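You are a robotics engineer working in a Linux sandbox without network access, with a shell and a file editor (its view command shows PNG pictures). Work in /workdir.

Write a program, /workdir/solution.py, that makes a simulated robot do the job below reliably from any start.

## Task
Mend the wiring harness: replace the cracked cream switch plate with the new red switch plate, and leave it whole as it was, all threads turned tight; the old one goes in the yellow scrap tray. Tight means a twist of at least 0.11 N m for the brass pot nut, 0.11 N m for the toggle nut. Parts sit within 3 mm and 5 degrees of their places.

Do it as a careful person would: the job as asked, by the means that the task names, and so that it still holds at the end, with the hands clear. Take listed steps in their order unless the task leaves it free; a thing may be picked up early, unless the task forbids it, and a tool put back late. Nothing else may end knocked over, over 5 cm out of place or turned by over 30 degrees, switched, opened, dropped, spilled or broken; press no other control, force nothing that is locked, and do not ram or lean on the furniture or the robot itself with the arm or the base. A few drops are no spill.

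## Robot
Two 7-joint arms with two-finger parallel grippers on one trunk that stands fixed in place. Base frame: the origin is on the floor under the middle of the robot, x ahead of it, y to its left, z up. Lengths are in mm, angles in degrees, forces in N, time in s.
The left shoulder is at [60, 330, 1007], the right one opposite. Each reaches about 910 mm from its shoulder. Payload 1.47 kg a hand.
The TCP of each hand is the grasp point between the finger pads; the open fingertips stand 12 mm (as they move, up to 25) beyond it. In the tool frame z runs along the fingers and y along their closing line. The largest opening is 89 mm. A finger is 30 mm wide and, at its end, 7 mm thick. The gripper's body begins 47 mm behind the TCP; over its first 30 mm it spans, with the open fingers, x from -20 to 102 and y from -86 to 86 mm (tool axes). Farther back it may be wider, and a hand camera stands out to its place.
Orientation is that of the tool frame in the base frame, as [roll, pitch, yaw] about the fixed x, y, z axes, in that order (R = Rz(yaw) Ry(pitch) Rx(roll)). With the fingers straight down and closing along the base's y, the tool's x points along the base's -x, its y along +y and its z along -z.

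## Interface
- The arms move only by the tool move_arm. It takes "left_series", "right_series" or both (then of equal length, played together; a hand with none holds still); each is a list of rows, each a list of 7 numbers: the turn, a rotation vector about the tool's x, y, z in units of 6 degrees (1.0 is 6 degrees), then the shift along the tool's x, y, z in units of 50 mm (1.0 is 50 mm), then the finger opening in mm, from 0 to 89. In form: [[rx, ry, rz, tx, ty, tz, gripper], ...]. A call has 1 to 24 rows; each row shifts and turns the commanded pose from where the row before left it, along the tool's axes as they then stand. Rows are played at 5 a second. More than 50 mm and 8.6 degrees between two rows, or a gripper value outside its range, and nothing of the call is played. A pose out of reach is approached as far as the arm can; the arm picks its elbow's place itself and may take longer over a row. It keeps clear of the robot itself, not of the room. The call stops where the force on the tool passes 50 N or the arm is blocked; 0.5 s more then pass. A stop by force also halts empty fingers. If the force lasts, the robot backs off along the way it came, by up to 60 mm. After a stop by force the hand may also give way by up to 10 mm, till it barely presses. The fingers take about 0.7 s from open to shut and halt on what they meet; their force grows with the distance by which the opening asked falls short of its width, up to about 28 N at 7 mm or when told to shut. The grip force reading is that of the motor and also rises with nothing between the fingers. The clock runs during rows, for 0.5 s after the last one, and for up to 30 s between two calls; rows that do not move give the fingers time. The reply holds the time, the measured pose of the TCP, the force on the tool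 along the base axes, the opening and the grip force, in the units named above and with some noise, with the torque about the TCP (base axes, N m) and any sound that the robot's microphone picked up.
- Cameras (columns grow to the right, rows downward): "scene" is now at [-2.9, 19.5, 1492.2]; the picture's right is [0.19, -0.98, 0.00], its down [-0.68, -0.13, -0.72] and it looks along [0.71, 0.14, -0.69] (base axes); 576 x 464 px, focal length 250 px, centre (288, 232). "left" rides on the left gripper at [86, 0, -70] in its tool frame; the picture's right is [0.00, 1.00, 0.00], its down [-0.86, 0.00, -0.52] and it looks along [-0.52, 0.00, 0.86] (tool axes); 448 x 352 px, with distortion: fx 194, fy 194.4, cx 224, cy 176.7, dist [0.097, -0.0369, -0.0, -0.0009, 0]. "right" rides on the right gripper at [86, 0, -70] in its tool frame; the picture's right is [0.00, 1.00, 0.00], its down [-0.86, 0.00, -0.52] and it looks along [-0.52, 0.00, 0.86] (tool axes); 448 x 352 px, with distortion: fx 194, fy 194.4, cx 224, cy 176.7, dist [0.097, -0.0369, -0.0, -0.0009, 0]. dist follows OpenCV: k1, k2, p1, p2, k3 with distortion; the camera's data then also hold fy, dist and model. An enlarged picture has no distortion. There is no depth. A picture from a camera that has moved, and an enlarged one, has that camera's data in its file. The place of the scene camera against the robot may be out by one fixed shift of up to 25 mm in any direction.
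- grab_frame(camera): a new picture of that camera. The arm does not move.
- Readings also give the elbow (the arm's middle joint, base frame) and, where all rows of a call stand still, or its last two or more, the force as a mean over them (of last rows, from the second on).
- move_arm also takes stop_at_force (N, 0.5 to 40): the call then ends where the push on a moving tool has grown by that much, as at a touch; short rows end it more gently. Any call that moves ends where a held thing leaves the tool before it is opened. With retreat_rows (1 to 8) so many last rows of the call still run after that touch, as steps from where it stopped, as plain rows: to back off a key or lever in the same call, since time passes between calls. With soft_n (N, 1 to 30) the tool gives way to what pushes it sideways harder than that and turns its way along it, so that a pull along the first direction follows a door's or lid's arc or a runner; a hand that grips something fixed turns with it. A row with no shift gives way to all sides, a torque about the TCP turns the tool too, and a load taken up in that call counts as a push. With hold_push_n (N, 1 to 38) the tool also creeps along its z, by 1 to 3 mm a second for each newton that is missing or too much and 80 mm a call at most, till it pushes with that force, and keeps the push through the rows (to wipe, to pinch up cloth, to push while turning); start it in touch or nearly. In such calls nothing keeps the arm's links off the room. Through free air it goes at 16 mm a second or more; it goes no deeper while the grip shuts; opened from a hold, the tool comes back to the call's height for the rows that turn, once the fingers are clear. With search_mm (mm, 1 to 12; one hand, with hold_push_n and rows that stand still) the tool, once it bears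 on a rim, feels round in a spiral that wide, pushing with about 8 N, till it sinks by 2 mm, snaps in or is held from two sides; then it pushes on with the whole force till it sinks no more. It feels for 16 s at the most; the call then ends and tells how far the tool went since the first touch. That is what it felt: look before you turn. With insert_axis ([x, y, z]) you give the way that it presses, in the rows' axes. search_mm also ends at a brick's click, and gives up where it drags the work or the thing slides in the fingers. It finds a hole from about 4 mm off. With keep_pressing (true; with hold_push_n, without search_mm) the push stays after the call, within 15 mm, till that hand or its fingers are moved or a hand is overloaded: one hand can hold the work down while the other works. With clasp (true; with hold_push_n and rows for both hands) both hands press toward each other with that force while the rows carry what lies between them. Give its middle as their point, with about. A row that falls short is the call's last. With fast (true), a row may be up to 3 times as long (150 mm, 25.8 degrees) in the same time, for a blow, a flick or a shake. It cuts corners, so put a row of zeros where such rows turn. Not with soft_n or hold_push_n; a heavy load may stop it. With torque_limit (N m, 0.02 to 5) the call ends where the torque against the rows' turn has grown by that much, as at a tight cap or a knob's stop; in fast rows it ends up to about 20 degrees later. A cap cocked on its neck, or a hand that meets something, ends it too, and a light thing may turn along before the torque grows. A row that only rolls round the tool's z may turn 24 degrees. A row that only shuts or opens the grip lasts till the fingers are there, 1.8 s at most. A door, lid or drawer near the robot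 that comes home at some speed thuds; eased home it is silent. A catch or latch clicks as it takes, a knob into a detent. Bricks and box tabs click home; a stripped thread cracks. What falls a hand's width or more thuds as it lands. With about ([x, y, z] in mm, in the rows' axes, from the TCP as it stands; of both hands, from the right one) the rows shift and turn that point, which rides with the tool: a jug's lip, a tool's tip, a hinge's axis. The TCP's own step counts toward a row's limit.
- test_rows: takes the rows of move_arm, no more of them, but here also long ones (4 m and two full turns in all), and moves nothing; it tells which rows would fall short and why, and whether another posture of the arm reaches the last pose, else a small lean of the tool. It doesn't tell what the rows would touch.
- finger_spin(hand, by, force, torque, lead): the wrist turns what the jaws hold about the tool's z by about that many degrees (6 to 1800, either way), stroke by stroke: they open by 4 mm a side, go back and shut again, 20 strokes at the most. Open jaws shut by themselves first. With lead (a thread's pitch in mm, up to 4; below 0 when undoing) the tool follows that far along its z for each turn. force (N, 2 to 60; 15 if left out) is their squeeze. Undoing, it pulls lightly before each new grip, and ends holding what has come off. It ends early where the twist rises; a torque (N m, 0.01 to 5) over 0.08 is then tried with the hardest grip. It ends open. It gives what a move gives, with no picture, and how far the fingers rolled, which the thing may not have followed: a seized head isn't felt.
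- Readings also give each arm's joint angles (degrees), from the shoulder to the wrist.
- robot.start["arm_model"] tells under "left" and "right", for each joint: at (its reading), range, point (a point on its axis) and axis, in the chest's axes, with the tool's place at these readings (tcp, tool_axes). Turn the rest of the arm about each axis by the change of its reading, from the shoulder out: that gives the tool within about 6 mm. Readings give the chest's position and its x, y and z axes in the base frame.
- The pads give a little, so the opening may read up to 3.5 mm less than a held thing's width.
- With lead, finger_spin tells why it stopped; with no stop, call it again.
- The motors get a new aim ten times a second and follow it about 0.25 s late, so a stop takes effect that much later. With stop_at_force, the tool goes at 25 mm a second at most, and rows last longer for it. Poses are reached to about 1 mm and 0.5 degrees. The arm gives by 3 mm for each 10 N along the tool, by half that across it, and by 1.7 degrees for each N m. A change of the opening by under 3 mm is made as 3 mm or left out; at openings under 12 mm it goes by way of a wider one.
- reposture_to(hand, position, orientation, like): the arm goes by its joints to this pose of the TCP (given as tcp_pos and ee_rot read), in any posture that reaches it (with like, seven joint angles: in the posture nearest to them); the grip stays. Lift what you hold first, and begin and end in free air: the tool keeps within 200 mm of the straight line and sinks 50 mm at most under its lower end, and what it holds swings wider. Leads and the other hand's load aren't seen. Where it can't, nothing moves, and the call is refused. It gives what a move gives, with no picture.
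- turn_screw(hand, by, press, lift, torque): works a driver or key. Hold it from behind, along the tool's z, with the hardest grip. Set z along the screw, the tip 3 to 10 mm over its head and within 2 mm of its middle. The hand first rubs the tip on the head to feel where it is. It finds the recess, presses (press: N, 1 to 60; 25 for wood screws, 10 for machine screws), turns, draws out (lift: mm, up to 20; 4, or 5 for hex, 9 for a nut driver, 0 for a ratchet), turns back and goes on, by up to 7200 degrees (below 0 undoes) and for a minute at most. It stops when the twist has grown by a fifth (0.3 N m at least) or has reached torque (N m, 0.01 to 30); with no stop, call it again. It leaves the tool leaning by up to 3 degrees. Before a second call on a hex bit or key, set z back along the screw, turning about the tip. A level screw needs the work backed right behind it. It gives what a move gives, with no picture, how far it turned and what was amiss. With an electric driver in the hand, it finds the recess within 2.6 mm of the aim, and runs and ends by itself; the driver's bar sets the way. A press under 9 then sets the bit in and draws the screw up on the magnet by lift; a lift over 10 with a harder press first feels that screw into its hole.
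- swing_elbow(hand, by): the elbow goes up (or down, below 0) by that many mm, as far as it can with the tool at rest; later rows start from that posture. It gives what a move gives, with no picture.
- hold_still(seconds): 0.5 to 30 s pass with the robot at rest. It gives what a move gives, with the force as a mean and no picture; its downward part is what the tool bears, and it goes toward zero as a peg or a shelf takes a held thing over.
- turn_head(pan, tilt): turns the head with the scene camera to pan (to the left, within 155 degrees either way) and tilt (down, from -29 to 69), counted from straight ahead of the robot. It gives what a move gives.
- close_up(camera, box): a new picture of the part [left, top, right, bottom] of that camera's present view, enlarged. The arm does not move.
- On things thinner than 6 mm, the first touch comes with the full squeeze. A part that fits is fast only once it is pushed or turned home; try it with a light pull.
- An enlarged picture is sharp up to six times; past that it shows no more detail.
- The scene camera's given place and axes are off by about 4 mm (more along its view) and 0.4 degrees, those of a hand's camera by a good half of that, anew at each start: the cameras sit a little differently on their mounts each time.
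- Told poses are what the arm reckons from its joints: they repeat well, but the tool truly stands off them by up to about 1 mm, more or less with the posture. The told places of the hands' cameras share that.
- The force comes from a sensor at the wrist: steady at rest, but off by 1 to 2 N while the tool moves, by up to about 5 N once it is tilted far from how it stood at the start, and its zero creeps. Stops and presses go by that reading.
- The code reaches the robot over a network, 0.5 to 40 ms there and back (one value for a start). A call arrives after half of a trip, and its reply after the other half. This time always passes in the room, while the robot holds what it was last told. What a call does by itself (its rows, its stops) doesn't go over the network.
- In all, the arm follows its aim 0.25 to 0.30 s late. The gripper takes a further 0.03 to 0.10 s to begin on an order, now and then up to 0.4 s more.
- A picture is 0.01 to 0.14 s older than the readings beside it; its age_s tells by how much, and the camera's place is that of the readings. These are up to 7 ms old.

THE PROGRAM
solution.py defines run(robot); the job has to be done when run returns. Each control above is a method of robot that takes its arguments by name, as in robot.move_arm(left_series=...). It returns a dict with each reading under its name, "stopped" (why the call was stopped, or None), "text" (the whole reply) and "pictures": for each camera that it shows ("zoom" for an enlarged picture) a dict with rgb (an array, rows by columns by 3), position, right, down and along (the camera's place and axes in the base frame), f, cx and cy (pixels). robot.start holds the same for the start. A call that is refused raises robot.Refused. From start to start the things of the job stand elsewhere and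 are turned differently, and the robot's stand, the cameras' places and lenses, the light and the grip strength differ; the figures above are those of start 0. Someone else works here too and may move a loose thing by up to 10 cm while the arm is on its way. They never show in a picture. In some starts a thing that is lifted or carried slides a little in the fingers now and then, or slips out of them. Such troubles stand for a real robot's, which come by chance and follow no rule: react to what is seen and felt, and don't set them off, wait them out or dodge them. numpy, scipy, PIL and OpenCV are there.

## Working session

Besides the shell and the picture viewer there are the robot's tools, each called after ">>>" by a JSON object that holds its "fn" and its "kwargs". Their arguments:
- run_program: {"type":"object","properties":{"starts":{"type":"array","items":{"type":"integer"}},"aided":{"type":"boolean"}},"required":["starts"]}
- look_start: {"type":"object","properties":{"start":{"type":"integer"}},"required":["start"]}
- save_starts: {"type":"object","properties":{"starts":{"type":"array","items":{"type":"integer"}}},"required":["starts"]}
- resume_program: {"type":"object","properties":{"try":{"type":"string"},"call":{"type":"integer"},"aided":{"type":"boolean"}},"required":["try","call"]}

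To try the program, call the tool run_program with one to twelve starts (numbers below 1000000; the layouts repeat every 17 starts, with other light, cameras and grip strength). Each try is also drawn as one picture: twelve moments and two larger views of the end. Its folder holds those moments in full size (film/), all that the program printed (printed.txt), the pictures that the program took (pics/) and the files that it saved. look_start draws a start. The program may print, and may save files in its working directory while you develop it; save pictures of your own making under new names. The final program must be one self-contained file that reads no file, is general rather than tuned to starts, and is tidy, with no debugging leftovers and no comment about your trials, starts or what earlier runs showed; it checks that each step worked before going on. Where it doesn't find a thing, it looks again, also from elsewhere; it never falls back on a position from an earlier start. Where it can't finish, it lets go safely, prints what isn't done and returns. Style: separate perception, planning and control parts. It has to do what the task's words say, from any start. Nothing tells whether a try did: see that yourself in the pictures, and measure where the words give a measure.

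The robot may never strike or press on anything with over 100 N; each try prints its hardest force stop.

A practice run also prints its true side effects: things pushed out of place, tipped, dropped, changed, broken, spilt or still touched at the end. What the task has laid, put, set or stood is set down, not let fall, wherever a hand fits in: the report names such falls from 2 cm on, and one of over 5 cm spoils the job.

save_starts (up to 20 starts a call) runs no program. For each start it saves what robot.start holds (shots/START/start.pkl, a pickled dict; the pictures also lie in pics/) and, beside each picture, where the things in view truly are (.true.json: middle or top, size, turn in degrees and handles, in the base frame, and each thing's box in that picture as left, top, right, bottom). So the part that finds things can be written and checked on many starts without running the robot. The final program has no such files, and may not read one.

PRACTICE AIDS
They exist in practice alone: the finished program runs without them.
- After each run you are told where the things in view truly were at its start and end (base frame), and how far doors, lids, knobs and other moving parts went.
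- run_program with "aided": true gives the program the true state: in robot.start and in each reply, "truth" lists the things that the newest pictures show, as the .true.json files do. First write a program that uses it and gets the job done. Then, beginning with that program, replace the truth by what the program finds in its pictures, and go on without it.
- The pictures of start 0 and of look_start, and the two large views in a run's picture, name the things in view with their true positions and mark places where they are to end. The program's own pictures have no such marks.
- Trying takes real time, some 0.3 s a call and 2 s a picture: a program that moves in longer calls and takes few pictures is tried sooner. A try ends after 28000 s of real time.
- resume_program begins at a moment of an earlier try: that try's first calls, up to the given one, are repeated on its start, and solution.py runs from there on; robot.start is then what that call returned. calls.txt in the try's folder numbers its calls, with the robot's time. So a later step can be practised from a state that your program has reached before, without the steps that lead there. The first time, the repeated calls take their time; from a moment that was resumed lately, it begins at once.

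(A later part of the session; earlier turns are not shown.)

```bash
cd /workdir && cat src/24_cams.py src/30_ctrl.py
```

```text
# ======================================================================================================
# Perception: the cameras
# ======================================================================================================

class BenchMap:
    """A picture of the head's camera laid out on the bench, with its colours counted from the bench's grey."""

    CELL = 3.0

    def __init__(self, view):
        self.view = view
        xs, ys = np.arange(280.0, 960.0, self.CELL), np.arange(-600.0, 600.0, self.CELL)
        self.points = np.dstack([*np.meshgrid(xs, ys, indexing="ij"), np.full((len(xs), len(ys)), BENCH_HEIGHT + 5)])
        pixels = view.project(self.points)
        self.seen = view.shows(pixels)
        red, green, blue = np.moveaxis(np.log(view.sample(cv2.GaussianBlur(view.rgb, None, 0.7), pixels) + 4), 2, 0)
        colours = np.dstack([red - green, blue - green, green])
        dark = colours[self.seen & (green <= np.median(green[self.seen]))]
        grey = np.median(dark, axis=0)
        for _ in range(8):
            grey = np.average(dark, axis=0, weights=np.exp(-(((dark - grey) / [0.1, 0.1, 0.3]) ** 2).sum(axis=1)))
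        self.red, self.blue, self.light = np.moveaxis(colours - grey, 2, 0)

    def patches(self, mask, length, width, height):
        """The best few poses of oblongs of this size in a mask, at a height over the bench."""
        ticks = self.CELL * np.arange(-45, 46)
        cells = np.dstack([*np.meshgrid(ticks, ticks, indexing="ij"), np.zeros((91, 91))])
        yaws, scores = np.arange(0.0, 180.0, 6.0), []
        for yaw in yaws:
            outside = (np.abs(cells @ yawed(yaw))[..., :2] - [length / 2, width / 2]).max(axis=2)
            inside, band = outside < 0, (outside > 5) & (outside < 20)
            kernel = inside / inside.sum() - band / band.sum()
            scores.append(cv2.filter2D((mask & self.seen).astype(np.float32), -1, kernel, borderType=cv2.BORDER_CONSTANT))
        score, yaw = np.max(scores, axis=0), yaws[np.argmax(scores, axis=0)]
        poses, eye = [], self.view.eye.pos
        while len(poses) < 4 and score.max() > 0.12:
            cell = np.unravel_index(score.argmax(), score.shape)
            ray = self.points[cell] - eye
            poses.append(Pose(eye + ray * (BENCH_HEIGHT + height - eye[2]) / ray[2], yawed(yaw[cell])))
            score[np.linalg.norm(self.points - self.points[cell], axis=2) < length / 2] = 0.0
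        return poses

    def find(self, shape, poses):
        turned = [pose.turned(yaw) for pose in poses for yaw in (-3, 3)]
        match = turned and search(self.view, shape, turned, 18.0, 2.0, [4, 4, 8, 0, 0, 3])
        return match.pose if match and match.quality > 0.5 else None

    def holder(self, shape):
        blue = (self.red < -0.11) & (self.blue > 0.03) & (self.light > 0.1)
        return self.find(shape, [pose.raised(36.0) for pose in self.patches(blue, 200.0, 84.0, 8.0)])

    def new_plate(self):
        red = (self.red > 0.55) & (self.blue > -0.35)
        return self.find(PLATE, self.patches(red, PLATE_LENGTH - 6, PLATE_WIDTH - 4, REST_HEIGHT)[:1])

    def tray(self):
        yellow = (self.blue < -0.6) & (np.abs(self.red) < 0.45) & (self.light > 0.6)
        return self.find(TRAY, [pose.raised(-12.0) for pose in self.patches(yellow, 208.0, 84.0, 12.0)[:1]])

    def bare_spots(self, holder):
        """Points of bare bench round the holder, and how much room there is round each."""
        plain = self.seen & (np.hypot(self.red, self.blue) < 0.15) & (np.abs(self.light) < 0.45)
        areas, _ = ndimage.label(ndimage.binary_opening(plain))
        near = np.abs(holder.local(self.points)[..., :2] / [115.0, 57.0]).max(axis=2) < 1
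        bare = np.isin(areas, areas[near & (areas > 0)])
        room = self.CELL * ndimage.distance_transform_edt(np.pad(bare, 1))[1:-1, 1:-1]
        return self.points[room > 15], room[room > 15]


class HandCamera:
    """Takes enlarged pictures with a hand's camera, and corrects them for how it sits on its mount."""

    def __init__(self, robot, side, tool):
        self.robot, self.side = robot, side
        self.frame = View(robot.grab_frame(camera=side)["pictures"][side])
        self.told_mount = self.mount = self.frame.eye.seen_from(tool)
        self.calibrated = False

    def look(self, tool, opening, points):
        """A picture that just holds the points, with the gripper left out."""
        self.frame.eye = tool.carrying(self.mount)
        size, pixels = self.frame.size, self.frame.project(points)
        low, high = np.clip(pixels.min(axis=0) - 4, 0, size), np.clip(pixels.max(axis=0) + 4, 0, size)
        half = size / 2 * np.clip(((high - low) / size).max(), 1 / 6, 1.0)
        middle = np.clip((low + high) / 2, half, size - half)
        box = [float(v) for v in np.clip(np.concatenate([middle - half, middle + half]), 0, np.tile(size, 2))]
        view = View(self.robot.close_up(camera=self.side, box=box)["pictures"]["zoom"])
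        view.tool = view.eye.carrying(self.told_mount.inverse())
        view.eye = view.tool.carrying(self.mount)
        view.hide(gripper_shape(opening).placed(view.tool))
        return view

    def calibrate(self, sightings, shape):
        """From pictures of a level thing taken half a turn apart: corrects the mount and gives the thing's pose."""
        views = [view for view, _ in sightings]
        level = Pose(np.mean([pose.pos for _, pose in sightings], axis=0), yawed(sightings[0][1].yaw))
        shift = Pose(np.mean([(pose.pos - level.pos) @ view.tool.axes for view, pose in sightings], axis=0) * [1, 1, 0])

        def unknowns(change):
            return level.nudged([*change[:3], 0, 0, change[3]]), shift.nudged([*change[4:6], 0, *change[6:], 0])

        def poses(change):
            thing, error = unknowns(change)
            return [view.tool.carrying(error).carrying(thing.seen_from(view.tool)) for view in views]

        thing, error = unknowns(align(views, shape, poses, [3, 3, 3, 1, 3, 3, 0.2, 0.2], 4.0))
        self.mount, self.calibrated = self.mount.seen_from(error), True
        return thing

    def correct_height(self, seen, felt):
        self.mount = Pose(self.mount.pos + (seen - felt) * UP, self.mount.axes)


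def surroundings(shape, pose, margin):
    """Points round a thing, for a picture with a margin."""
    corners = pose.place(shape.corners[::4])
    return np.vstack([corners + [x, y, 0.0] for x in (-margin, margin) for y in (-margin, margin)])


def find_oblong(view, outline, details, poses, reach, leeway):
    """Finds a thing by its outline, and tells by its details which way round it lies."""
    match = search(view, outline, poses, reach, 1.0 if reach < 15 else 2.0, leeway)
    end = max((0, 180), key=lambda end: fit(view, details, match.pose.turned(end), [0.3, 0.3, 0.3, 0, 0, 0.1]).quality)
    pose = fit(view, outline + details, match.pose.turned(end), leeway, 3.0).pose
    return rate(view, outline, pose)


def held_pose(view, shape, expected, width):
    """Where a part lies in the fingers, in the tool frame. It can have slid and turned between the pads."""
    start = view.tool.carrying(expected)
    starts = [start.nudged([0, 0, z, 0, tilt, 0]) for z in (0, -3, 3) for tilt in (0, -12, 12, -24, 24)]
    free = search(view, shape, starts, 8.0, 0.7, [2, 0.7, 2, 0.7, 6, 0.0 if width < PLATE_WIDTH else 0.7])
    change = free.pose.seen_from(start)
    if width < PLATE_WIDTH and change.tilt < 4.5 and abs(change.pos[2]) < 1.5:
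        free = fit(view, shape, start.nudged([*change.pos[:2], 0, 0, 0, 0]), [1, 1, 0.1, 0, 0, 0], 8.0)
    return Match(free.pose.seen_from(view.tool), free.quality)


# ======================================================================================================
# Control
# ======================================================================================================

class Hand:
    """One arm with its gripper and camera. It keeps track of the commanded pose and checks each move."""

    ROW_SHIFT, ROW_TURN, ROW_ROLL, MAX_ROWS = 40.0, 8.0, 23.0, 24

    def __init__(self, robot, side):
        self.robot, self.side = robot, side
        self.read(robot.start)
        self.adopt_pose()
        self.camera = HandCamera(robot, side, self.pose)
        self.aim_opening = min(self.opening, WIDE_OPEN)

    def read(self, reply):
        value = lambda name: reply[f"{self.side}_{name}"]
        self.pos = np.array(value("tcp_pos"), float)
        self.axes = Rotation.from_euler("xyz", value("ee_rot"), degrees=True).as_matrix()
        self.force = np.array(reply.get(f"{self.side}_mean force", value("force")), float)
        self.twist = -float(np.dot(value("wrist_torque"), self.axes[:, 2]))
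        self.opening, self.joints = value("opening"), list(value("joint angles"))
        self.stopped = reply["stopped"]
        self.sounds = " ".join(line for line in reply["text"].splitlines() if line.startswith("heard"))

    def call(self, control, **arguments):
        try:
            self.read(getattr(self.robot, control)(**arguments))
        except self.robot.Refused as refusal:
            raise Fault(f"{control} was refused for the {self.side} arm: {refusal}")
        if self.stopped and "left the tool" in self.stopped:
            self.adopt_pose()
            raise Slipped("it slipped out of the fingers")

    def adopt_pose(self):
        self.aim, self.aim_axes = self.pos.copy(), self.axes.copy()

    @property
    def pose(self):
        return Pose(self.pos, self.axes)

    @property
    def tip(self):
        """The point between the fingertips."""
        return self.pos + self.axes[:, 2] * tip_length(self.opening)

    @property
    def wrist(self):
        """How far the wrist is rolled clockwise from the middle of its range."""
        return self.joints[6] * (1 if self.side == "right" else -1)

    def misses(self, pos, axes, shift, angle):
        return np.linalg.norm(self.pos - pos) > shift or np.linalg.norm(turn_vector(axes.T @ self.axes)) > angle

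    def still_rows(self, count):
        return [[0.0] * 6 + [self.aim_opening]] * count

    def rows_to(self, pos, axes, step, roll, roll_step):
        """Rows along a straight line. With no roll given, the tool rolls the way round that the wrist allows."""
        z0, z1 = self.aim_axes[:, 2], axes[:, 2]
        normal = np.cross(z0, z1)
        swung = math.degrees(math.atan2(np.linalg.norm(normal), z0 @ z1))
        swing = normal / max(np.linalg.norm(normal), 1e-9) * swung
        if roll is None:
            shoulder = SHOULDERS[self.side]
            roll = -self.wrist - wrap(bearing(pos - shoulder) - bearing(self.aim - shoulder))
        roll += wrap(turn_vector((turn(swing) @ self.aim_axes).T @ axes)[2] - roll)
        turning = abs(roll) / roll_step if swung < 1e-6 else (abs(roll) + swung) / self.ROW_TURN
        count = max(1, math.ceil(np.linalg.norm(pos - self.aim) / step), math.ceil(turning))
        rows, before = [], self.aim_axes
        for k in range(1, count + 1):
            after = turn(swing * k / count) @ self.aim_axes @ yawed(roll * k / count)
            shift = before.T @ (pos - self.aim) / count
            rows.append([*turn_vector(before.T @ after).round(7) / 6, *shift / 50, self.aim_opening])
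            before = after
        return rows

    def play(self, rows, **options):
        rows = [[float(v) for v in row] for row in rows]
        for first in range(0, len(rows), self.MAX_ROWS):
            self.call("move_arm", **{f"{self.side}_series": rows[first:first + self.MAX_ROWS]}, **options)
            if self.stopped:
                break

    def move(self, pos=None, axes=None, step=ROW_SHIFT, roll=None, roll_step=ROW_TURN, rest=0, **stops):
        """Goes toward a pose. Tells whether a stop that was asked for came, and fails on any other."""
        pos = self.aim if pos is None else np.array(pos, float)
        axes = self.aim_axes if axes is None else axes
        self.play(self.rows_to(pos, axes, step, roll, roll_step) + self.still_rows(rest), **stops)
        way = pos - self.aim
        if not self.stopped:
            self.aim, self.aim_axes = pos.copy(), axes.copy()
        elif "row's line" in self.stopped and np.linalg.norm(way) > 0.1:
            self.aim = self.aim + unit(way) * ((self.pos - self.aim) @ unit(way))
        else:
            self.adopt_pose()
        if self.stopped and not stops:
            raise Fault(f"the {self.side} arm was stopped: {self.stopped}")
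        return bool(self.stopped)

    def set_pose(self, pos, axes):
        """Commands a pose that the tool is already close to, which clears what the rows' sum has drifted."""
        self.call("reposture_to", hand=self.side, position=[float(v) for v in pos], like=self.joints,
                  orientation=[float(v) for v in Rotation.from_matrix(axes).as_euler("xyz", degrees=True)])
        self.aim, self.aim_axes = pos.copy(), axes.copy()

    def travel(self, pos=None, axes=None, opening=None, step=ROW_SHIFT, exact=False):
        """Goes to a pose in free air and makes sure that it has arrived."""
        pos = self.aim if pos is None else np.array(pos, float)
        axes = self.aim_axes if axes is None else axes
        if opening is not None:
            self.aim_opening = float(np.clip(opening, 0.0, WIDE_OPEN))
        for _ in range(3):
            self.move(pos, axes, step, rest=1)
            if not self.misses(pos, axes, 5.0, 3.0):
                break
            self.adopt_pose()
        else:
            raise Fault(f"the {self.side} arm does not reach {pos.round()}")
        if exact or self.misses(pos, axes, 1.5, 0.7):
            self.set_pose(pos, axes)

    def rise(self, height, step=ROW_SHIFT, **stops):
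        return self.move(at(self.aim, height), step=step, **stops)

    def descend(self, lowest, slow=7.0, force=2.0):
        """Goes straight down, the last stretch slowly, and tells whether it came to bear on something."""
        if self.aim[2] > lowest + slow + 2 and self.rise(lowest + slow, step=3.0, stop_at_force=force + 1):
            return True
        return self.rise(lowest, step=1.0, stop_at_force=force)

    def lift(self, height, force):
        """Goes straight up, slowly at first, and fails if something holds it back."""
        for z, step in ((min(self.aim[2] + 12, height), 2.0), (height, 5.0)):
            if self.rise(z, step, stop_at_force=force):
                raise Fault("it is caught")

    def feel_into_place(self, width, push=4.0):
        """Feels round in a spiral till the held part sinks, then takes the push off it."""
        down = [float(v) for v in self.aim_axes.T @ -UP]
        self.play(self.still_rows(3), hold_push_n=push, search_mm=width, insert_axis=down)
        self.set_pose(self.pos + 0.5 * UP, self.aim_axes)

    def set_fingers(self, opening):
        """Opens or shuts the fingers. The arm yields upward where they bear on something, so the aim follows."""
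        self.aim_opening = float(np.clip(opening, 0.0, WIDE_OPEN))
        self.play(self.still_rows(1))
        if self.stopped:
            self.adopt_pose()
        elif self.pos[2] - self.aim[2] > 0.9:
            self.aim[2] = self.pos[2]
        return self.opening

    def grip(self, width):
        """Shuts the fingers and makes sure that they hold something of this width."""
        if not width - 3.5 < self.set_fingers(0.0) < width + 1.5:
            raise Fault(f"the fingers closed to {self.opening:.1f} mm where {width:.0f} mm were expected")

    def roll_by(self, degrees, pos=None, roll_step=ROW_ROLL, **stops):
        """Rolls the tool clockwise about its axis. Returns how far it got."""
        before = self.aim_axes
        stopped = self.move(pos, before @ yawed(degrees), roll=degrees, roll_step=roll_step, **stops)
        if not stopped:
            return degrees
        middle = degrees / 2
        return middle + wrap(turn_vector(before.T @ self.axes)[2] - middle)

    def mean_twist(self, readings=4):
        """The twist with which the held thing resists a clockwise roll."""
        twists = [self.twist]
        for _ in range(readings - 1):
            self.play(self.still_rows(1))
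            twists.append(self.twist)
        return float(np.mean(twists))


class NutDriver:
    """Turns a nut with the fingertips, stroke by stroke. Way 1 is clockwise, way -1 undoes."""

    STROKE = 225.0              # whole flats of the nut, so that each new grip lies on flats again
    THREAD = 6.05 * 360.0       # from loose to tight
    AIM_TWIST, ENOUGH_TWIST = 0.15, 0.13

    def __init__(self, hand, kind, seat, way):
        """Brings the fingertips down round the nut till they touch its seat."""
        self.hand, self.kind, self.way = hand, kind, way
        self.axes = downward(bearing(seat - SHOULDERS[hand.side]) - 180.0 + way * self.STROKE / 2)
        hand.travel(at(seat, hand.aim[2]), self.axes, opening=kind.width + 8)
        hand.travel(opening=kind.width + 4.5, exact=True)
        level = seat[2] + tip_length(hand.opening)
        if not hand.descend(level - 2.5) or hand.pos[2] > level + 2.0:
            raise Fault(f"the fingers do not get down round the {kind.name}")
        self.middle = at(seat, hand.pos[2] + 1.15)
        hand.move(self.middle + 0.25 * way * UP, rest=1)

    def stroke(self, **stops):
        self.hand.grip(self.kind.width)
        return self.hand.roll_by(self.way * self.STROKE, self.middle - 0.25 * self.way * UP, **stops)

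    def wind_back(self):
        """Lets go and rolls back by whole flats."""
        hand, start = self.hand, self.middle + 0.25 * self.way * UP
        axes = self.axes @ yawed(wrap(turn_vector(self.axes.T @ hand.aim_axes)[2], 45.0))
        hand.set_fingers(self.kind.width + 8)
        hand.move(start, axes, roll_step=hand.ROW_ROLL)
        if hand.misses(start, axes, 1.0, 0.7):
            hand.travel(exact=True)

    def on_thread(self):
        """Tries the held nut with a light pull."""
        height = self.hand.aim[2]
        held = self.hand.rise(height + 3.0, step=0.75, stop_at_force=3.0)
        self.hand.rise(height)
        return held

    def undo(self):
        """Ends with the loose nut in the fingers."""
        for count in range(1, 22):
            self.stroke()
            if count * self.STROKE > self.THREAD and not self.on_thread():
                return
            self.wind_back()
        raise Fault(f"the {self.kind.name} does not come off")

    def start(self):
        for _ in range(3):
            self.stroke()
            started = self.on_thread()
            self.wind_back()
            if started:
                return
        raise Fault(f"the {self.kind.name} does not take the thread")

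    def run_down(self):
        """Turns a started nut till it is tight, and returns the twist that it took."""
        turned = self.STROKE
        for _ in range(16):
            rolled = self.stroke(torque_limit=self.AIM_TWIST)
            turned += rolled
            self.wind_back()
            if rolled < self.STROKE or turned > self.THREAD:
                twist = self.tighten()
                if twist >= self.ENOUGH_TWIST:
                    return twist
        raise Fault(f"the {self.kind.name} does not get tight")

    def tighten(self):
        """Rolls on through one flat in small steps, and returns the greatest twist."""
        hand, rolled, greatest = self.hand, 0.0, 0.0
        zero = hand.mean_twist(6)
        hand.grip(self.kind.width)
        while rolled < 55.0 and greatest < self.AIM_TWIST:
            rolled += hand.roll_by(4.0, self.middle)
            if hand.mean_twist(2) - zero > 0.1:
                hand.play(hand.still_rows(1))
                greatest = max(greatest, hand.mean_twist(6) - zero)
        self.wind_back()
        return greatest
```

```bash
cd /workdir && cat src/40_plan.py && sed -n 1,260p src/42_job.py
```

```text
# ======================================================================================================
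# Planning: where things are, and which arm takes them how
# ======================================================================================================

HOVER = 63.0        # of the TCP over the fitted plate: the fingertips then pass over the knobs
HEADING = {"right": -90.0, "left": 90.0}


@dataclass(eq=False)
class Part:
    """A small part of the harness."""
    kind: Kind
    post: Post
    fitted: bool = True
    pose: Pose = None       # where it was last seen while it is off its post

    @property
    def name(self):
        return self.kind.name

    @property
    def shape(self):
        return self.kind.shape

    @property
    def width(self):
        return self.kind.width


@dataclass(eq=False)
class Plate:
    name: str
    fitted: bool
    pose: Pose = None
    shape = PLATE + HOLES
    width = PLATE_WIDTH


class Layout:
    """What is known of the things on the bench."""

    def __init__(self):
        pots = (END_POT, MIDDLE_POT)
        self.knobs = [Part(KNOB, post) for post in pots]
        self.nuts = [Part(POT_NUT, post) for post in pots] + [Part(TOGGLE_NUT, TOGGLE)]
        self.washers = [Part(WASHER, post) for post in pots]
        self.parts = self.knobs + self.nuts + self.washers
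        self.old_plate, self.new_plate = Plate("old plate", True), Plate("new plate", False)
        self.holder = self.tray = None
        self.spots = self.room = None

    @property
    def bench(self):
        return self.holder.pos[2] - PLATE_HEIGHT

    @property
    def hover(self):
        return self.holder.pos[2] + HOVER

    @property
    def holder_outline(self):
        return BASE + PLATE if self.old_plate.fitted or self.new_plate.fitted else BASE

    def kinds_on(self, post):
        return [part.kind for part in self.parts if part.post is post and part.fitted]

    def posts_shape(self):
        return sum((post.shape(self.kinds_on(post)) for post in POSTS), Shape())

    def mark_of(self, post):
        """What shows where a post's axis is, however far its nut is turned down."""
        kinds = self.kinds_on(post)
        if KNOB not in kinds and any(kind.pitch for kind in kinds):
            return post.stem.placed(post.frame)
        return post.shape(kinds)

    def seat(self, part):
        return self.holder.place([part.post.x, 0.0, part.kind.seat])

    def along_holder(self, side):
        """The tool's axes for work on the holder: the camera looks along it, toward the arm's own side."""
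        return downward(HEADING[side] + wrap(self.holder.yaw - HEADING[side], 180.0))

    def margin(self, side, position):
        return reach_margin(side, at(position, self.hover), downward(0.0))

    def side_for(self, *positions):
        """The arm that reaches the first position and, if it can be, the next; the right one by choice."""
        return max(("right", "left"), key=lambda side: [min(self.margin(side, p), 5.0) for p in positions])

    def rule_out(self, position, radius):
        self.room = np.minimum(self.room, np.linalg.norm((self.spots - position)[:, :2], axis=1) - radius)

    def free_spot(self, side, part):
        """A roomy spot of bare bench within reach, near the holder and clear of the other loose parts."""
        distance = lambda position: np.linalg.norm((self.spots - position)[:, :2], axis=1)
        merit = 20 * np.minimum(self.room, 35) + 4 * np.minimum(self.room, 80)
        merit -= distance(self.holder.pos) + 0.3 * distance(SHOULDERS[side])
        later_side = self.side_for(self.seat(part)) if part in self.parts else side
        toward_tray = self.tray.pos - self.holder.pos
        usable = (self.room > part.width / 2 + 8) & ((self.spots - self.tray.pos) @ toward_tray < 0)
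        for other in self.parts:
            if other is not part and not other.fitted:
                usable &= distance(other.pose.pos) > 50.0
        for spot in self.spots[usable][np.argsort(-merit[usable])]:
            if min(self.margin(side, spot), self.margin(later_side, spot)) > 15.0:
                return at(spot, self.bench)
        raise Fault(f"there is no room for the {part.name}")


def plate_grip(end, lean, depth=6.0):
    """A plate's pose in the tool frame when the pads take the middles of its long edges."""
    axes, tip = downward(end, lean), -(depth + PLATE_THICKNESS / 2) * UP
    if lean:
        slope = math.tan(math.radians(lean))
        ahead = (min(depth / slope, 30.0 * math.cos(math.radians(lean))) - depth * slope) / 2
        tip = tip + ahead * yawed(end)[:, 0] + 15.0 * axes[:, 0]
    return Pose(tip - tip_length(PLATE_WIDTH) * axes[:, 2], axes).inverse()


def ease_of(side, tool, hover):
    """How easily an arm takes a tool pose and the one above it: below zero it cannot."""
    margin = min(reach_margin(side, at(tool.pos, z), tool.axes) for z in (tool.pos[2], hover + 12.0))
    return min(margin - 6.0, 150.0 - abs(wrist_roll(side, tool.pos, heading_of(tool.axes))))


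def choose_plate_grip(source, targets, hover, side_in_use):
    """The arm and the grip that reach a plate and one of its targets, with as little lean as will do."""
    options = []
    for side, end, lean in itertools.product(SHOULDERS, (0.0, 180.0), (0.0, 15.0, 30.0, 45.0)):
        grip = plate_grip(end, lean)
        ease = lambda pose: ease_of(side, pose.carrying(grip.inverse()), hover)
        worst = min(ease(source), max(map(ease, targets)))
        options.append((10 * min(worst, 8.0) - lean + 20.0 * (side == side_in_use), side, grip))
    return max(options, key=lambda option: option[0])[1:]


# ======================================================================================================
# Planning: the steps of the job
# ======================================================================================================

class Worker:
    """Moves the hand in use about the bench, looks at things with it, and keeps the layout up to date."""

    def __init__(self, robot):
        self.robot, self.layout = robot, Layout()
        self.hands = {side: Hand(robot, side) for side in SHOULDERS}
        self.hand = None
        self.load = self.grip = None        # the thing in the fingers, and its pose in the tool frame
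        self.felt_height = None             # of the fitted plate
        self.scene_error = np.zeros(3)

    # --- moving ---

    def stand_by(self, hand):
        """Takes a hand out of the other's way and out of the head's view."""
        if hand.aim[2] < 1090.0:
            self.clear_height(hand)
            hand.travel(within_reach(hand.side, at(hand.aim, 1100.0), hand.aim_axes))
        hand.travel([280.0, SHOULDERS[hand.side][1] * 1.03, 1200.0], downward(HEADING[hand.side]))

    def use(self, side):
        if self.hand is not self.hands[side]:
            if self.hand:
                self.stand_by(self.hand)
            self.hand = self.hands[side]
        if not self.hand.camera.calibrated:
            self.calibrate()

    def clear_height(self, hand):
        if hand.aim[2] < self.layout.hover - 1.0:
            hand.rise(min(hand.aim[2] + 30.0, self.layout.hover), step=10.0)
            hand.travel(within_reach(hand.side, at(hand.aim, self.layout.hover), hand.aim_axes, 3.0))

    def go(self, position, axes, opening=None, exact=False):
        """Goes up to a safe height, across, and carefully down to a pose."""
        hand = self.hand
        if np.linalg.norm((position - hand.aim)[:2]) > 25.0 or np.linalg.norm(turn_vector(axes.T @ hand.aim_axes)) > 15:
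            self.clear_height(hand)
            above = at(position, max(position[2], self.layout.hover))
            hand.travel(within_reach(hand.side, above, axes, 3.0), axes, opening)
        if position[2] < min(hand.aim[2], self.layout.hover) - 3.0:
            if opening is not None and abs(opening - hand.aim_opening) > 1.0:
                hand.set_fingers(opening)
            if hand.move(position, axes, step=5.0, stop_at_force=5.0):
                raise Fault("something is in the way")
        if exact or opening is not None and abs(opening - hand.aim_opening) > 1.0 or hand.misses(position, axes, 1.5, 1):
            hand.travel(position, axes, opening, exact=exact)

    def go_near(self, position, axes, opening=None):
        self.go(within_reach(self.hand.side, position, axes, 5.0), axes, opening)

    def tool_for(self, pose):
        """The tool's pose that brings the load to a pose."""
        return pose.carrying(self.grip.inverse())

    def let_go(self, extra=9.0):
        """Opens the fingers where the load is."""
        load, self.load = self.load, None
        load.pose = self.hand.pose.carrying(self.grip)
        self.hand.set_fingers(load.width + extra)

    # --- looking ---

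    def look(self, points, at_load=False):
        """A picture from the hand in use. On request it also measures how the load lies in the fingers."""
        hand, load = self.hand, self.load
        if at_load:
            points = np.vstack([points, surroundings(load.shape, hand.pose.carrying(self.grip), 4.0)])
        view = hand.camera.look(hand.pose, hand.opening, points)
        if at_load:
            match = held_pose(view, load.shape, self.grip, load.width)
            if match.quality < 0.5:
                raise Fault(f"the {load.name} is not seen in the fingers")
            self.grip = match.pose
        if load:
            view.hide(load.shape.placed(view.tool.carrying(self.grip)))
        return view

    def survey(self):
        """Maps the bench with the head's camera, from other angles too if a thing is not found."""
        layout = self.layout
        for hand in self.hands.values():
            self.stand_by(hand)
        for pan, tilt, box in ((0, 45, [144, 90, 504, 380]), (8, 40, [130, 100, 530, 422]), (-8, 50, [40, 20, 540, 423])):
            self.robot.turn_head(pan=pan, tilt=tilt)
            bench = BenchMap(View(self.robot.close_up(camera="scene", box=box)["pictures"]["zoom"]))
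            found = {"holder": bench.holder(layout.holder_outline), "tray": bench.tray(), "new plate": bench.new_plate()}
            if all(found.values()):
                break
        return bench, {name: Pose(pose.pos - self.scene_error, pose.axes) for name, pose in found.items() if pose}

    def find_again(self, name, height):
        """Where the head's camera sees a thing that is no longer where it was."""
        found = self.survey()[1]
        if name not in found:
            raise Fault(f"the {name} is not to be seen")
        return Pose(at(found[name].pos, self.layout.bench + height), found[name].axes)

    def get_bearings(self):
        """Finds everything roughly with the head, then the holder exactly with a hand."""
        layout = self.layout
        bench, found = self.survey()
        if len(found) < 3:
            raise Fault("the holder, the tray and the new plate are not all to be seen")
        layout.holder = found["holder"]
        self.use(layout.side_for(layout.holder.pos))
        self.scene_error = found["holder"].pos - layout.holder.pos
        layout.tray = Pose(at(found["tray"].pos - self.scene_error, layout.bench), found["tray"].axes)
        layout.new_plate.pose = Pose(found["new plate"].pos - self.scene_error, found["new plate"].axes)
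        spots, layout.room = bench.bare_spots(found["holder"])
        layout.spots = spots - self.scene_error

    def view_holder(self, axes, reach):
        layout = self.layout
        self.go_near(layout.holder.pos + 86.0 * UP, axes, None if self.load else WIDE_OPEN)
        view = self.look(surroundings(BASE + PLATE, layout.holder, reach))
        poses = [layout.holder.turned(yaw) for yaw in ((0,) if reach < 15 else (0, -4, 4))]
        leeway = [3, 3, 0 if self.hand.camera.calibrated else 6, 0, 0, 2]
        return view, find_oblong(view, layout.holder_outline, layout.posts_shape(), poses, reach, leeway)

    def find_holder(self):
        layout = self.layout
        for reach, afresh in ((12.0, False), (48.0, False), (48.0, True)):
            if afresh:
                layout.holder = self.find_again("holder", PLATE_HEIGHT)
            view, match = self.view_holder(layout.along_holder(self.hand.side), reach)
            if match.quality > 0.7:
                layout.holder = match.pose
                return view
        raise Fault("the holder is not to be seen")

    def calibrate(self):
        """Measures how the camera sits on the hand: sideways by a half turn over the holder, in height by a touch."""
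        layout, hand = self.layout, self.hand
        self.find_holder()
        sightings = [self.view_holder(layout.along_holder(hand.side) @ yawed(roll), 14.0) for roll in (180.0, 0.0)]
        if min(match.quality for _, match in sightings) < 0.7:
            raise Fault("the holder is not seen well")
        layout.holder = hand.camera.calibrate([(view, match.pose) for view, match in sightings],
                                              layout.holder_outline + layout.posts_shape())
        if self.felt_height is None:
            top = layout.seat(layout.knobs[1]) + KNOB.height * UP
            self.go(top + (tip_length(0.0) + 14.0) * UP, hand.aim_axes, 0.0)
            if not hand.descend(hand.aim[2] - 26.0, slow=26.0):
                raise Fault("the knob is not where it was seen")
            self.felt_height = hand.tip[2] - KNOB.seat - KNOB.height
            hand.rise(hand.aim[2] + 9.0)
        hand.camera.correct_height(layout.holder.pos[2], self.felt_height)
        layout.holder = Pose(at(layout.holder.pos, self.felt_height), layout.holder.axes)

    def sight_post(self, post, opening=None):
        """Looks at a post from close by, with the load if there is one, and corrects the holder's place."""
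        layout = self.layout
        for again in (False, True):
            if again:
                self.find_holder()
            axes, mark = layout.along_holder(self.hand.side), layout.mark_of(post)
            self.go_near(at(layout.holder.place(post.frame.pos) - 10.0 * axes[:, 0], layout.hover), axes, opening)
            view = self.look(surroundings(mark, layout.holder, 9.0), at_load=bool(self.load))
            match = search(view, mark, [layout.holder], 4.0, 0.6, [1, 1, 0, 0, 0, 0])
            if match.quality > 0.55:
                layout.holder = match.pose
                return
        raise Fault("the post is not to be seen")

    def sight_part(self, part):
        """Looks from close above whether a loose part lies where it is thought to, and corrects its place."""
        layout = self.layout
        self.use(layout.side_for(part.pose.pos, layout.seat(part)))
        near_holder = np.all(np.abs(layout.holder.local(part.pose.pos)[:2]) < [135.0, 70.0])
        height = layout.hover if near_holder else part.pose.pos[2] + 55.0
        self.go_near(at(part.pose.pos, height), downward(HEADING[self.hand.side]), part.width + 10.0)
        view = self.look(surroundings(part.shape, part.pose, 14.0))
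        match = search(view, part.shape, [Pose(part.pose.pos)], 12.0, 1.0, [2, 2, 2, 0, 0, 0])
        if match.quality > 0.6:
            part.pose = match.pose
        return match.quality > 0.6

    def find_part(self, part):
        """Finds a loose part: where it was last seen, or else in wider and wider rings round there."""
        layout = self.layout
        if self.sight_part(part):
            return
        last = part.pose.pos
        tiles = sorted(itertools.product((0, -150, 150), (0, -130, 130, -260, 260)), key=np.linalg.norm)
        for tile in tiles:
            middle = at(last[:2] + tile, layout.bench + 4.0)
            self.use(layout.side_for(middle))
            axes = downward(HEADING[self.hand.side])
            self.go_near(at(middle - 55.0 * axes[:, 0], layout.hover + 25.0), axes, WIDE_OPEN)
            view = self.look(surroundings(part.shape, Pose(middle), 85.0))
            for other in layout.parts:
                if other is not part:
                    view.hide(other.shape.placed(Pose(layout.seat(other)) if other.fitted else other.pose))
            match = search(view, part.shape, [Pose(middle + z * UP) for z in (0, 14, 42)], 90.0, 1.5, [2, 2, 5, 0, 0, 0])
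            part.pose = match.pose
            if match.quality > 0.5 and self.sight_part(part):
                return
        part.pose = Pose(last)
        raise Fault(f"the {part.name} is not to be found")

    def find_plate(self, plate):
        """Finds a loose plate where it was last seen, or round there, or else with the head."""
        layout = self.layout
        for reach, spread, afresh in ((14.0, 4, False), (110.0, 40, False), (30.0, 8, True)):
            if afresh and plate is layout.new_plate:
                plate.pose = self.find_again("new plate", REST_HEIGHT)
            side = self.hand.side
            axes = downward(HEADING[side] + wrap(plate.pose.yaw - HEADING[side], 180.0))
            self.go_near(at(plate.pose.pos, layout.hover + (10.0 if reach < 50 else 60.0)), axes, WIDE_OPEN)
            view = self.look(surroundings(PLATE, plate.pose, reach))
            level = Pose(plate.pose.pos, yawed(plate.pose.yaw))
            poses = [level.turned(yaw) for yaw in range(-spread, spread + 1, 4)]
            match = find_oblong(view, PLATE, HOLES, poses, reach, [3, 3, 5, 0.5, 1, 2])
            if match.quality > 0.65:
                plate.pose = match.pose
                return
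        raise Fault(f"the {plate.name} is not to be found")

    def find_tray(self, axes):
        layout = self.layout
        for reach, afresh in ((20.0, False), (20.0, True)):
            if afresh:
                layout.tray = self.find_again("tray", 0.0)
            self.go_near(at(layout.tray.pos, layout.hover + 15.0), axes)
            view = self.look(surroundings(TRAY, layout.tray, reach), at_load=bool(self.load))
            match = search(view, TRAY, [layout.tray.turned(yaw) for yaw in (0, -3, 3)], reach, 2.0, [3, 3, 0, 0, 0, 2])
            if match.quality > 0.55:
                layout.tray = match.pose
                return view
        raise Fault("the tray is not to be seen")


class Job(Worker):
    """The steps of the job. Each can be begun again from wherever a fault has left things."""

    TRIES = 5

    def steps(self):
        layout = self.layout
        steps = [("find the things", self.get_bearings, ())]
        steps += [(f"take off a {part.name}", self.take_off, (part,)) for part in layout.parts]
        steps += [("lay the old plate in the tray", self.scrap_old_plate, ())]
        steps += [("fit the new plate", self.fit_new_plate, ())]
        steps += [(f"put back a {part.name}", self.put_back, (part,))
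                  for part in layout.washers + layout.nuts + layout.knobs]
        return steps

    def run(self):
        steps = self.steps()
        while steps and self.attempt(*steps[0]):
            steps.pop(0)
        self.attempt("withdraw", self.withdraw, ())
        print("Not done: " + "; ".join(name for name, _, _ in steps) if steps else "Done.")
```

```bash
cd /workdir && sed -n 260,500p src/42_job.py; cat dev/hook.py dev/hook2.py dev/lib.py dev/pm.py dev/build.sh
```

```text
        print("Not done: " + "; ".join(name for name, _, _ in steps) if steps else "Done.")

    def attempt(self, name, step, arguments):
        for count in range(self.TRIES):
            try:
                if count:
                    self.regroup()
                step(*arguments)
                return True
            except Fault as fault:
                print(f"{name}: {fault}")
                if isinstance(fault, Slipped) and self.load:
                    self.load.pose, self.load = self.hand.pose.carrying(self.grip), None
        return False

    def regroup(self):
        """After a fault: frees the fingers unless they carry something, and goes up."""
        hand = self.hand
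        if hand:
            if not self.load:
                hand.set_fingers(hand.opening + 8.0)
            self.clear_height(hand)

    def withdraw(self):
        if self.hand:
            self.regroup()
            if self.load:
                self.set_aside()
            self.stand_by(self.hand)

    # --- small parts ---

    def take_hold(self, part, underside):
        """Notes that the fingers have a part, and lifts it clear."""
        tool = self.hand.pose
        part.fitted, self.load = False, part
        self.grip = Pose(at(tool.pos, underside), yawed(heading_of(tool.axes))).seen_from(tool)
        self.hand.lift(min(self.hand.aim[2] + 30.0, self.layout.hover), force=8.0)

    def pick(self, part, underside):
        """Takes a part that lies flat, with the fingertips just over what it lies on."""
        hand = self.hand
        hand.travel(at(underside, hand.aim[2]), opening=part.width + 10.0, exact=True)
        level = underside[2] + tip_length(hand.opening)
        if hand.descend(level - 3.5):
            if hand.pos[2] > level + 2.5:
                raise Fault(f"the fingers do not get down round the {part.name}")
            underside = hand.tip
            hand.rise(hand.aim[2] + 0.9)
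        hand.grip(part.width)
        self.take_hold(part, underside[2])

    def pick_loose(self, part):
        self.find_part(part)
        self.pick(part, part.pose.pos)

    def pull_knob(self, knob):
        hand, seat = self.hand, self.layout.seat(knob)
        hand.travel(at(seat, hand.aim[2]), exact=True)
        if hand.rise(seat[2] + 2.0 + tip_length(knob.width), step=4.0, stop_at_force=4.0):
            raise Fault("the fingers do not get down round the knob")
        hand.grip(knob.width)
        hand.rise(hand.aim[2] + 6.0, step=3.0)
        self.take_hold(knob, seat[2] + 6.0)

    def take_off(self, part):
        layout = self.layout
        if part.fitted:
            self.use(layout.side_for(layout.seat(part)))
            self.sight_post(part.post, part.width + 10.0)
            if part.kind is KNOB:
                self.pull_knob(part)
            elif part.kind is WASHER:
                self.pick(part, layout.seat(part))
            else:
                NutDriver(self.hand, part.kind, layout.seat(part), -1).undo()
                self.take_hold(part, layout.holder.pos[2] + part.post.thread_top)
        elif self.load is not part:
            self.pick_loose(part)
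        self.set_aside()
        if not self.sight_part(part):
            raise Fault(f"the {part.name} does not lie where it was put")

    def set_aside(self):
        """Sets the load down on a free spot of the bench."""
        layout, hand, load = self.layout, self.hand, self.load
        spot, axes = layout.free_spot(hand.side, load), downward(HEADING[hand.side])
        level = spot[2] + max(self.grip.pos[2], tip_length(load.width))
        self.go(at(spot, level + 25.0), axes)
        if not hand.descend(level - 4.0, slow=10.0) or hand.pos[2] > level + 7.0:
            layout.rule_out(spot, 15.0)
            raise Fault("the bench is not bare there")
        hand.rise(hand.aim[2] + 0.4)
        self.let_go()
        load.pose = Pose(at(load.pose.pos, layout.bench))
        hand.rise(hand.aim[2] + 30.0, step=10.0)

    def lower_onto_post(self, target, entry, slack):
        """Lowers the load over its post to the target pose, feeling for the way where it stops on the entry's rim."""
        hand, tool = self.hand, self.tool_for(target)
        hand.travel(at(tool.pos, hand.aim[2]), tool.axes, exact=True)
        hand.descend(tool.pos[2] - 2.5, slow=entry + 5.0)
        if slack < hand.pos[2] - tool.pos[2] < entry + 3.0:
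            hand.feel_into_place(3.0)
        if hand.pos[2] - tool.pos[2] > slack:
            raise Fault(f"the {self.load.name} does not go onto its post")

    def put_back(self, part):
        layout = self.layout
        if not part.fitted:
            if self.load is not part:
                self.pick_loose(part)
            if layout.margin(self.hand.side, layout.seat(part)) < 3.0:
                self.set_aside()
                self.pick_loose(part)
            self.sight_post(part.post)
            heading = yawed(heading_of(self.hand.aim_axes))
            if part.kind is KNOB:
                self.lower_onto_post(Pose(layout.seat(part), heading), part.post.top - KNOB.seat, 5.0)
            elif part.kind is WASHER:
                self.lower_onto_post(Pose(layout.seat(part), heading), part.post.thread_top, 4.5)
            else:
                self.lower_onto_post(Pose(layout.holder.place([part.post.x, 0.0, part.post.thread_top]), heading), 0.0, 3.0)
            self.let_go()
            part.fitted = True
        else:
            self.use(layout.side_for(layout.seat(part)))
            self.sight_post(part.post, part.width + 10.0)
        if part.kind is KNOB:
            self.press_knob(part)
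        elif part.kind.pitch:
            driver = NutDriver(self.hand, part.kind, layout.seat(part), 1)
            driver.start()
            print(f"{part.name}: tight with {driver.run_down():.2f} N m")
        self.clear_height(self.hand)

    def press_knob(self, knob):
        """Presses a knob home with the shut fingertips."""
        hand, top = self.hand, self.layout.seat(knob) + KNOB.height * UP
        self.clear_height(hand)
        self.go(at(top, self.layout.hover + 3.0), self.layout.along_holder(hand.side), exact=True)
        hand.set_fingers(0.0)
        level = top[2] + tip_length(0.0)
        if not hand.descend(level - 4.0, slow=14.0):
            knob.fitted = False
            raise Fault("the knob is not on its shaft")
        for force in (19.0, 24.0, 30.0):
            hand.rise(level - 12.0, step=0.7, stop_at_force=force)
            sounds = hand.sounds
            hand.set_pose(at(top, level + 4.0), hand.aim_axes)
            if "snap" in sounds + hand.sounds:
                return
        raise Fault("the knob does not snap home")

    # --- plates ---

    def pick_plate(self, plate, targets):
        """Takes a plate by its long edges, in a way that also reaches one of the target poses."""
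        layout = self.layout
        if plate.fitted:
            self.find_holder()
            plate.pose = layout.holder
        else:
            self.find_plate(plate)
        side, grip = choose_plate_grip(plate.pose, targets, layout.hover, self.hand.side)
        self.use(side)
        hand, tool = self.hand, plate.pose.carrying(grip.inverse())
        self.go(tool.pos + 25.0 * UP, tool.axes, PLATE_WIDTH + 10.0)
        view = self.look(surroundings(PLATE, plate.pose, 6.0))
        match = search(view, PLATE + (layout.posts_shape() if plate.fitted else HOLES), [plate.pose], 6.0, 1.0,
                       [2, 2, 1, 0.2, 0.3, 1])
        if match.quality < 0.55:
            raise Fault(f"the {plate.name} is no longer where it was")
        plate.pose = match.pose
        tool = plate.pose.carrying(grip.inverse())
        hand.travel(at(tool.pos, hand.aim[2]), tool.axes, exact=True)
        if hand.descend(tool.pos[2], slow=9.0):
            if hand.pos[2] > tool.pos[2] + 6.0:
                raise Fault(f"the fingers do not get down round the {plate.name}")
            hand.rise(hand.aim[2] + 0.9)
        hand.grip(PLATE_WIDTH)
        grip = plate.pose.seen_from(hand.pose)
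        hand.lift(hand.aim[2] + 12.0, force=8.0)
        plate.fitted, self.load, self.grip = False, plate, grip
        hand.lift(layout.hover + 10.0, force=8.0)

    def scrap_old_plate(self):
        layout, plate = self.layout, self.layout.old_plate
        places = lambda: [layout.tray.raised(TRAY_FLOOR + PLATE_THICKNESS).turned(end) for end in (0, 180)]
        if self.load is not plate:
            self.pick_plate(plate, places())
        hand = self.hand
        best_tool = lambda: max(map(self.tool_for, places()), key=lambda tool: ease_of(hand.side, tool, layout.hover))
        self.find_tray(best_tool().axes)
        tool = best_tool()
        self.go(tool.pos + 40.0 * UP, tool.axes)
        if not hand.descend(tool.pos[2] - 3.0, slow=14.0) or hand.pos[2] > tool.pos[2] + 13.0:
            raise Fault("the old plate does not get down into the tray")
        hand.rise(hand.aim[2] + 0.4)
        self.let_go(8.0)
        plate.pose = Pose(at(plate.pose.pos, layout.bench + TRAY_FLOOR + PLATE_THICKNESS), plate.pose.axes)
        self.clear_height(hand)
        self.find_plate(plate)
        ends = layout.tray.local(plate.pose.place(PLATE.corners))
        if np.any(np.abs(ends).max(axis=0) > [104.0, 42.0, 16.0]):
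            raise Fault("the old plate does not lie in the tray")

    def fit_new_plate(self):
        layout, plate = self.layout, self.layout.new_plate
        if self.load is not plate:
            self.pick_plate(plate, [layout.holder])
        hand = self.hand
        for again in (False, True):
            if again:
                self.find_holder()
            tool = self.tool_for(layout.holder)
            aside = layout.holder.axes[:, 1] * np.sign(layout.holder.axes[:, 1] @ (SHOULDERS[hand.side] - tool.pos))
            self.go_near(at(tool.pos + 38.0 * aside, layout.hover + 10.0), tool.axes)
            view = self.look(surroundings(BASE + PLATE, layout.holder, 4.0), at_load=True)
            match = search(view, BASE + layout.posts_shape(), [layout.holder], 5.0, 1.0, [1, 1, 0.5, 0, 0, 0.5])
            if match.quality > 0.55:
                break
        else:
            raise Fault("the holder is not seen beside the new plate")
        layout.holder = Pose(at(match.pose.pos, layout.holder.pos[2]), match.pose.axes)
        self.lower_onto_post(match.pose, MIDDLE_POT.thread_top + PLATE_THICKNESS, 3.0)
        self.let_go(8.0)
        self.clear_height(hand)
        self.find_plate(plate)
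        corners = layout.holder.local(plate.pose.place(PLATE.corners))
        if np.any(np.abs(corners).max(axis=0) > np.abs(PLATE.corners).max(axis=0) + 2.5):
            raise Fault("the new plate does not lie flat on the holder")
        plate.fitted = True


def run(robot):
    Job(robot).run()

import builtins,time,pickle,os
np.set_printoptions(precision=2,suppress=True,linewidth=200)
_log=open('log.txt','w')
def log(*a): builtins.print(*a,file=_log,flush=True)
def short(r,names=('knob','nut','washer','switch plate','holder','tray','rest','peg')):
    return ' '.join('%s%s/%d/%d'%(t['name'].split()[-2][:3]+t['name'].split()[-1][:3],[int(v) for v in t['centre']],t['yaw'],t['tilt']) for t in r.get('truth',[]) if any(n in t['name'] for n in names) and 'centre' in t).replace(', ',',')
class Spy:
    def __init__(s,robot):
        s._r=robot;s.start=robot.start;s.Refused=robot.Refused;s.n=0;s.seen=set();s.last=robot.start;s.truth=robot.start.get('truth');s.side='right';s.k=0
    def __getattr__(s,name):
        f=getattr(s._r,name)
        def call(**kw):
            r=f(**kw);s.n+=1
            if 'truth' in r:s.truth=r['truth']
            if 'clock' in r:
                s.last=r
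                h=kw.get('hand') or ('left' if 'left_series' in kw else 'right')
                o={k:v for k,v in kw.items() if 'series' not in k and k not in('hand','position','orientation','like','insert_axis')}
                n=len(kw.get(h+'_series',[]))
                log('%d %s%s %s t%.0f'%(s.n,h[0],n or ' '+name,o or '',r['clock']),r[h+'_tcp_pos'],r[h+'_ee_rot'],'j7',r[h+'_joint angles'][6],'F',r[h+'_force'],'Tz',r[h+'_wrist_torque'][2],'op',r[h+'_opening'],r[h+'_finger_force'])
                for ln in r['text'].split('\n'):
                    if not ln.startswith(('clock','left_','right_','chest','head pan','left joints','right joints')): log('     >>',ln[:150].replace('the force on the tool changed by as much as was asked','touch').split('; the commanded')[0])
            for c,p in r.get('pictures',{}).items():
                s.k+=1
                h=kw.get('camera','scene')
                L=s.last
                pickle.dump(dict(p,camera=h,truth=r.get('truth'),call=s.n,**({'tcp':L[h+'_tcp_pos'],'rpy':L[h+'_ee_rot'],'op':L[h+'_opening']} if h!='scene' else {})),open('p%04d.pkl'%s.n,'wb'))
                log('%d pic %s'%(s.n,h))
            now=set(short(r).split())
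            if now-s.seen: log('     TRUTH',' '.join(sorted(now-s.seen)))
            s.seen=now|{x for x in s.seen if x[:6] not in {y[:6] for y in now}} if now else s.seen
            return r
        return call
def thing(robot,name): return [t for t in robot.truth if t['name']==name]
def snap(a,P,width):
    d=a.axes.T@(np.array(P)-a.pos)-[86,0,-70];z=d@[-.515,0,.857]
    u,v=224+194*d[1]/z,176.7+194*(d@[-.857,0,-.515])/z
    w=min(448,max(75,width*194/z));h=w*352/448
    u=min(max(u,w/2),448-w/2);v=min(max(v,h/2),352-h/2)
    return a.robot.close_up(camera=a.side,box=[u-w/2,v-h/2,u+w/2,v+h/2])
def guarded(f):
    def run(robot):
        import traceback
        try: return f(Spy(robot))
        except Exception as e:
            log(traceback.format_exc()); builtins.print('EXC',repr(e)[:200],traceback.extract_tb(e.__traceback__)[1].lineno)
    return run

# ---- dev instrumentation ----
def _wrap_vision():
    g=globals();depth=[0]
    def inst(name):
        f=g[name]
        def w(view,*a,**k):
            depth[0]+=1
            try: m=f(view,*a,**k)
            finally: depth[0]-=1
            if depth[0]==0:
                p=m.pose;tv=turn_vector(p.axes@yawed(-p.yaw)) if name!='held_pose' else turn_vector(downward(0)@p.axes)
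                log('  SEE',sys._getframe(1).f_code.co_name,name,p.pos,'yaw %.1f'%p.yaw,tv,'q%.2f'%m.quality)
                sh=a[0]+a[1] if name=='find_oblong' else a[0]
                P=view.tool.carrying(p) if name=='held_pose' else p
                if not hasattr(view,'im'): view.im=np.ascontiguousarray(view.rgb[...,::-1].astype(np.uint8))
                _,px,_=view.edge_lines(sh,P,5)
                for q,s in zip(px,view.shows(px)):
                    if np.abs(q).max()<2000: cv2.circle(view.im,(int(q[0]*16),int(q[1]*16)),8,(0,255,0) if s else (255,0,255),-1,cv2.LINE_AA,4)
                view.txt=getattr(view,'txt',0)+1
                cv2.putText(view.im,'%d %s q%.2f'%(SPY[0].n,sys._getframe(1).f_code.co_name,m.quality),(3,14*view.txt),0,0.45,(0,255,255),1)
                cv2.imwrite('v%04d.jpg'%SPY[0].n,view.im)
                pickle.dump(dict(eye=(view.eye.pos,view.eye.axes),tool=(view.tool.pos,view.tool.axes) if hasattr(view,'tool') else None,free=np.packbits(view.free)),open('e%04d.pkl'%SPY[0].n,'wb'))
            return m
        g[name]=w
    for n in ('search','find_oblong','held_pose'): inst(n)
import sys
SPY=[None]
_wrap_vision()
_print=print
def print(*a):
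    log('PRINT',SPY[0].n,*a);_print(SPY[0].n,*a)
_attempt=Job.attempt
def attempt(self,name,step,args):
    log('STEP',SPY[0].n,name);return _attempt(self,name,step,args)
Job.attempt=attempt
_run=run
@guarded
def run(robot):
    SPY[0]=robot
    _run(robot);_print('clock',robot.last['clock'])
import pickle,glob,sys,json,time
for _f in sorted(glob.glob('/workdir/src/[012]*.py')): exec(open(_f).read())
np.set_printoptions(precision=2,suppress=True,linewidth=200)
def load(f):
    p=pickle.load(open(f,'rb'));v=View(p);v.p=p
    if 'tcp' in p: v.tool=Pose(np.array(p['tcp'],float),Rotation.from_euler('xyz',p['rpy'],degrees=True).as_matrix())
    return v
def draw(v,items,sc=2,text=''):
    im=cv2.resize(v.rgb[...,::-1].astype(np.uint8),None,fx=sc,fy=sc,interpolation=cv2.INTER_CUBIC)
    for shape,pose in items:
        _,px,_=v.edge_lines(shape,pose,5/sc+2)
        for p,s in zip(px,v.shows(px)): cv2.circle(im,tuple(int(x) for x in np.clip(((p+.5)*sc-.5)*16,-1e5,1e5)),12,(0,255,0) if s else (255,0,255),-1,cv2.LINE_AA,4)
    cv2.putText(im,text,(3,14),0,0.45,(0,255,255),1)
    return im
def sheet(ims,cols,out='/tmp/m.png'):
    h=max(i.shape[0] for i in ims);w=max(i.shape[1] for i in ims);M=np.zeros(((len(ims)+cols-1)//cols*h,cols*w,3),np.uint8)
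    for k,i in enumerate(ims): M[k//cols*h:k//cols*h+i.shape[0],k%cols*w:k%cols*w+i.shape[1]]=i
    cv2.imwrite(out,M)
HS={0:(590,-10),3:(590,-10),1:(440,-10),2:(540,-110),5:(540,-110),8:(540,-110),4:(490,-60),6:(640,-60),7:(490,-110),16:(490,-110),9:(640,-10),10:(540,-60),11:(590,-60),12:(540,-10),13:(440,-110),14:(590,-160),15:(490,40)}
def calib(vs,sh,H):
    ms=[fit(v,sh,best_of(scan(v,sh,[H],8,1)).pose,[3,3,3,.3,.3,1]).pose for v in vs]
    H0=Pose(np.mean([m.pos for m in ms],axis=0),ms[0].axes)
    H0=Pose(H0.pos,yawed(H0.yaw))
    s0=np.mean([v.tool.local(m.pos)-v.tool.local(H0.pos) for v,m in zip(vs,ms)],axis=0)*[1,1,0]
    def split(c): return H0.nudged([*c[:3],0,0,c[3]]),Pose(s0).nudged([c[4],c[5],0,*c[6:]])
    def poses(c):
        h,s=split(c);return [v.tool.carrying(s).carrying(h.seen_from(v.tool)) for v in vs]
    c=align(vs,sh,poses,[3,3,3,1,3,3,.3,.3,.2],4)
    return split(c)
def corrected(v,shift):
    v.eye=v.tool.carrying(v.eye.seen_from(v.tool).seen_from(shift));return v
import sys,cv2,numpy as np,pickle
out=sys.argv[1];cols=int(sys.argv[2]);sc=float(sys.argv[3]);fs=sys.argv[4:]
ims=[]
for f in fs:
    im=pickle.load(open(f,'rb'))['rgb'][...,::-1].copy(); im=cv2.resize(im,None,fx=sc,fy=sc,interpolation=cv2.INTER_CUBIC if sc>1 else cv2.INTER_AREA)
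    cv2.putText(im,f.split('/')[-1][:-4],(3,14),0,0.45,(0,255,0),1);ims.append(im)
h=max(i.shape[0] for i in ims);w=max(i.shape[1] for i in ims)
rows=(len(ims)+cols-1)//cols
M=np.zeros((rows*h,cols*w,3),np.uint8)
for k,i in enumerate(ims): M[k//cols*h:k//cols*h+i.shape[0],k%cols*w:k%cols*w+i.shape[1]]=i
cv2.imwrite(out,M)
#!/bin/bash
# usage: dev/build.sh [extra...]   dev build with logging;  dev/build.sh final  = clean build
cd /workdir
if [ "$1" = final ]; then cat src/*.py > solution.py; else cat src/*.py dev/hook.py dev/hook2.py "$@" > solution.py; fi
python3 -m py_compile solution.py
```

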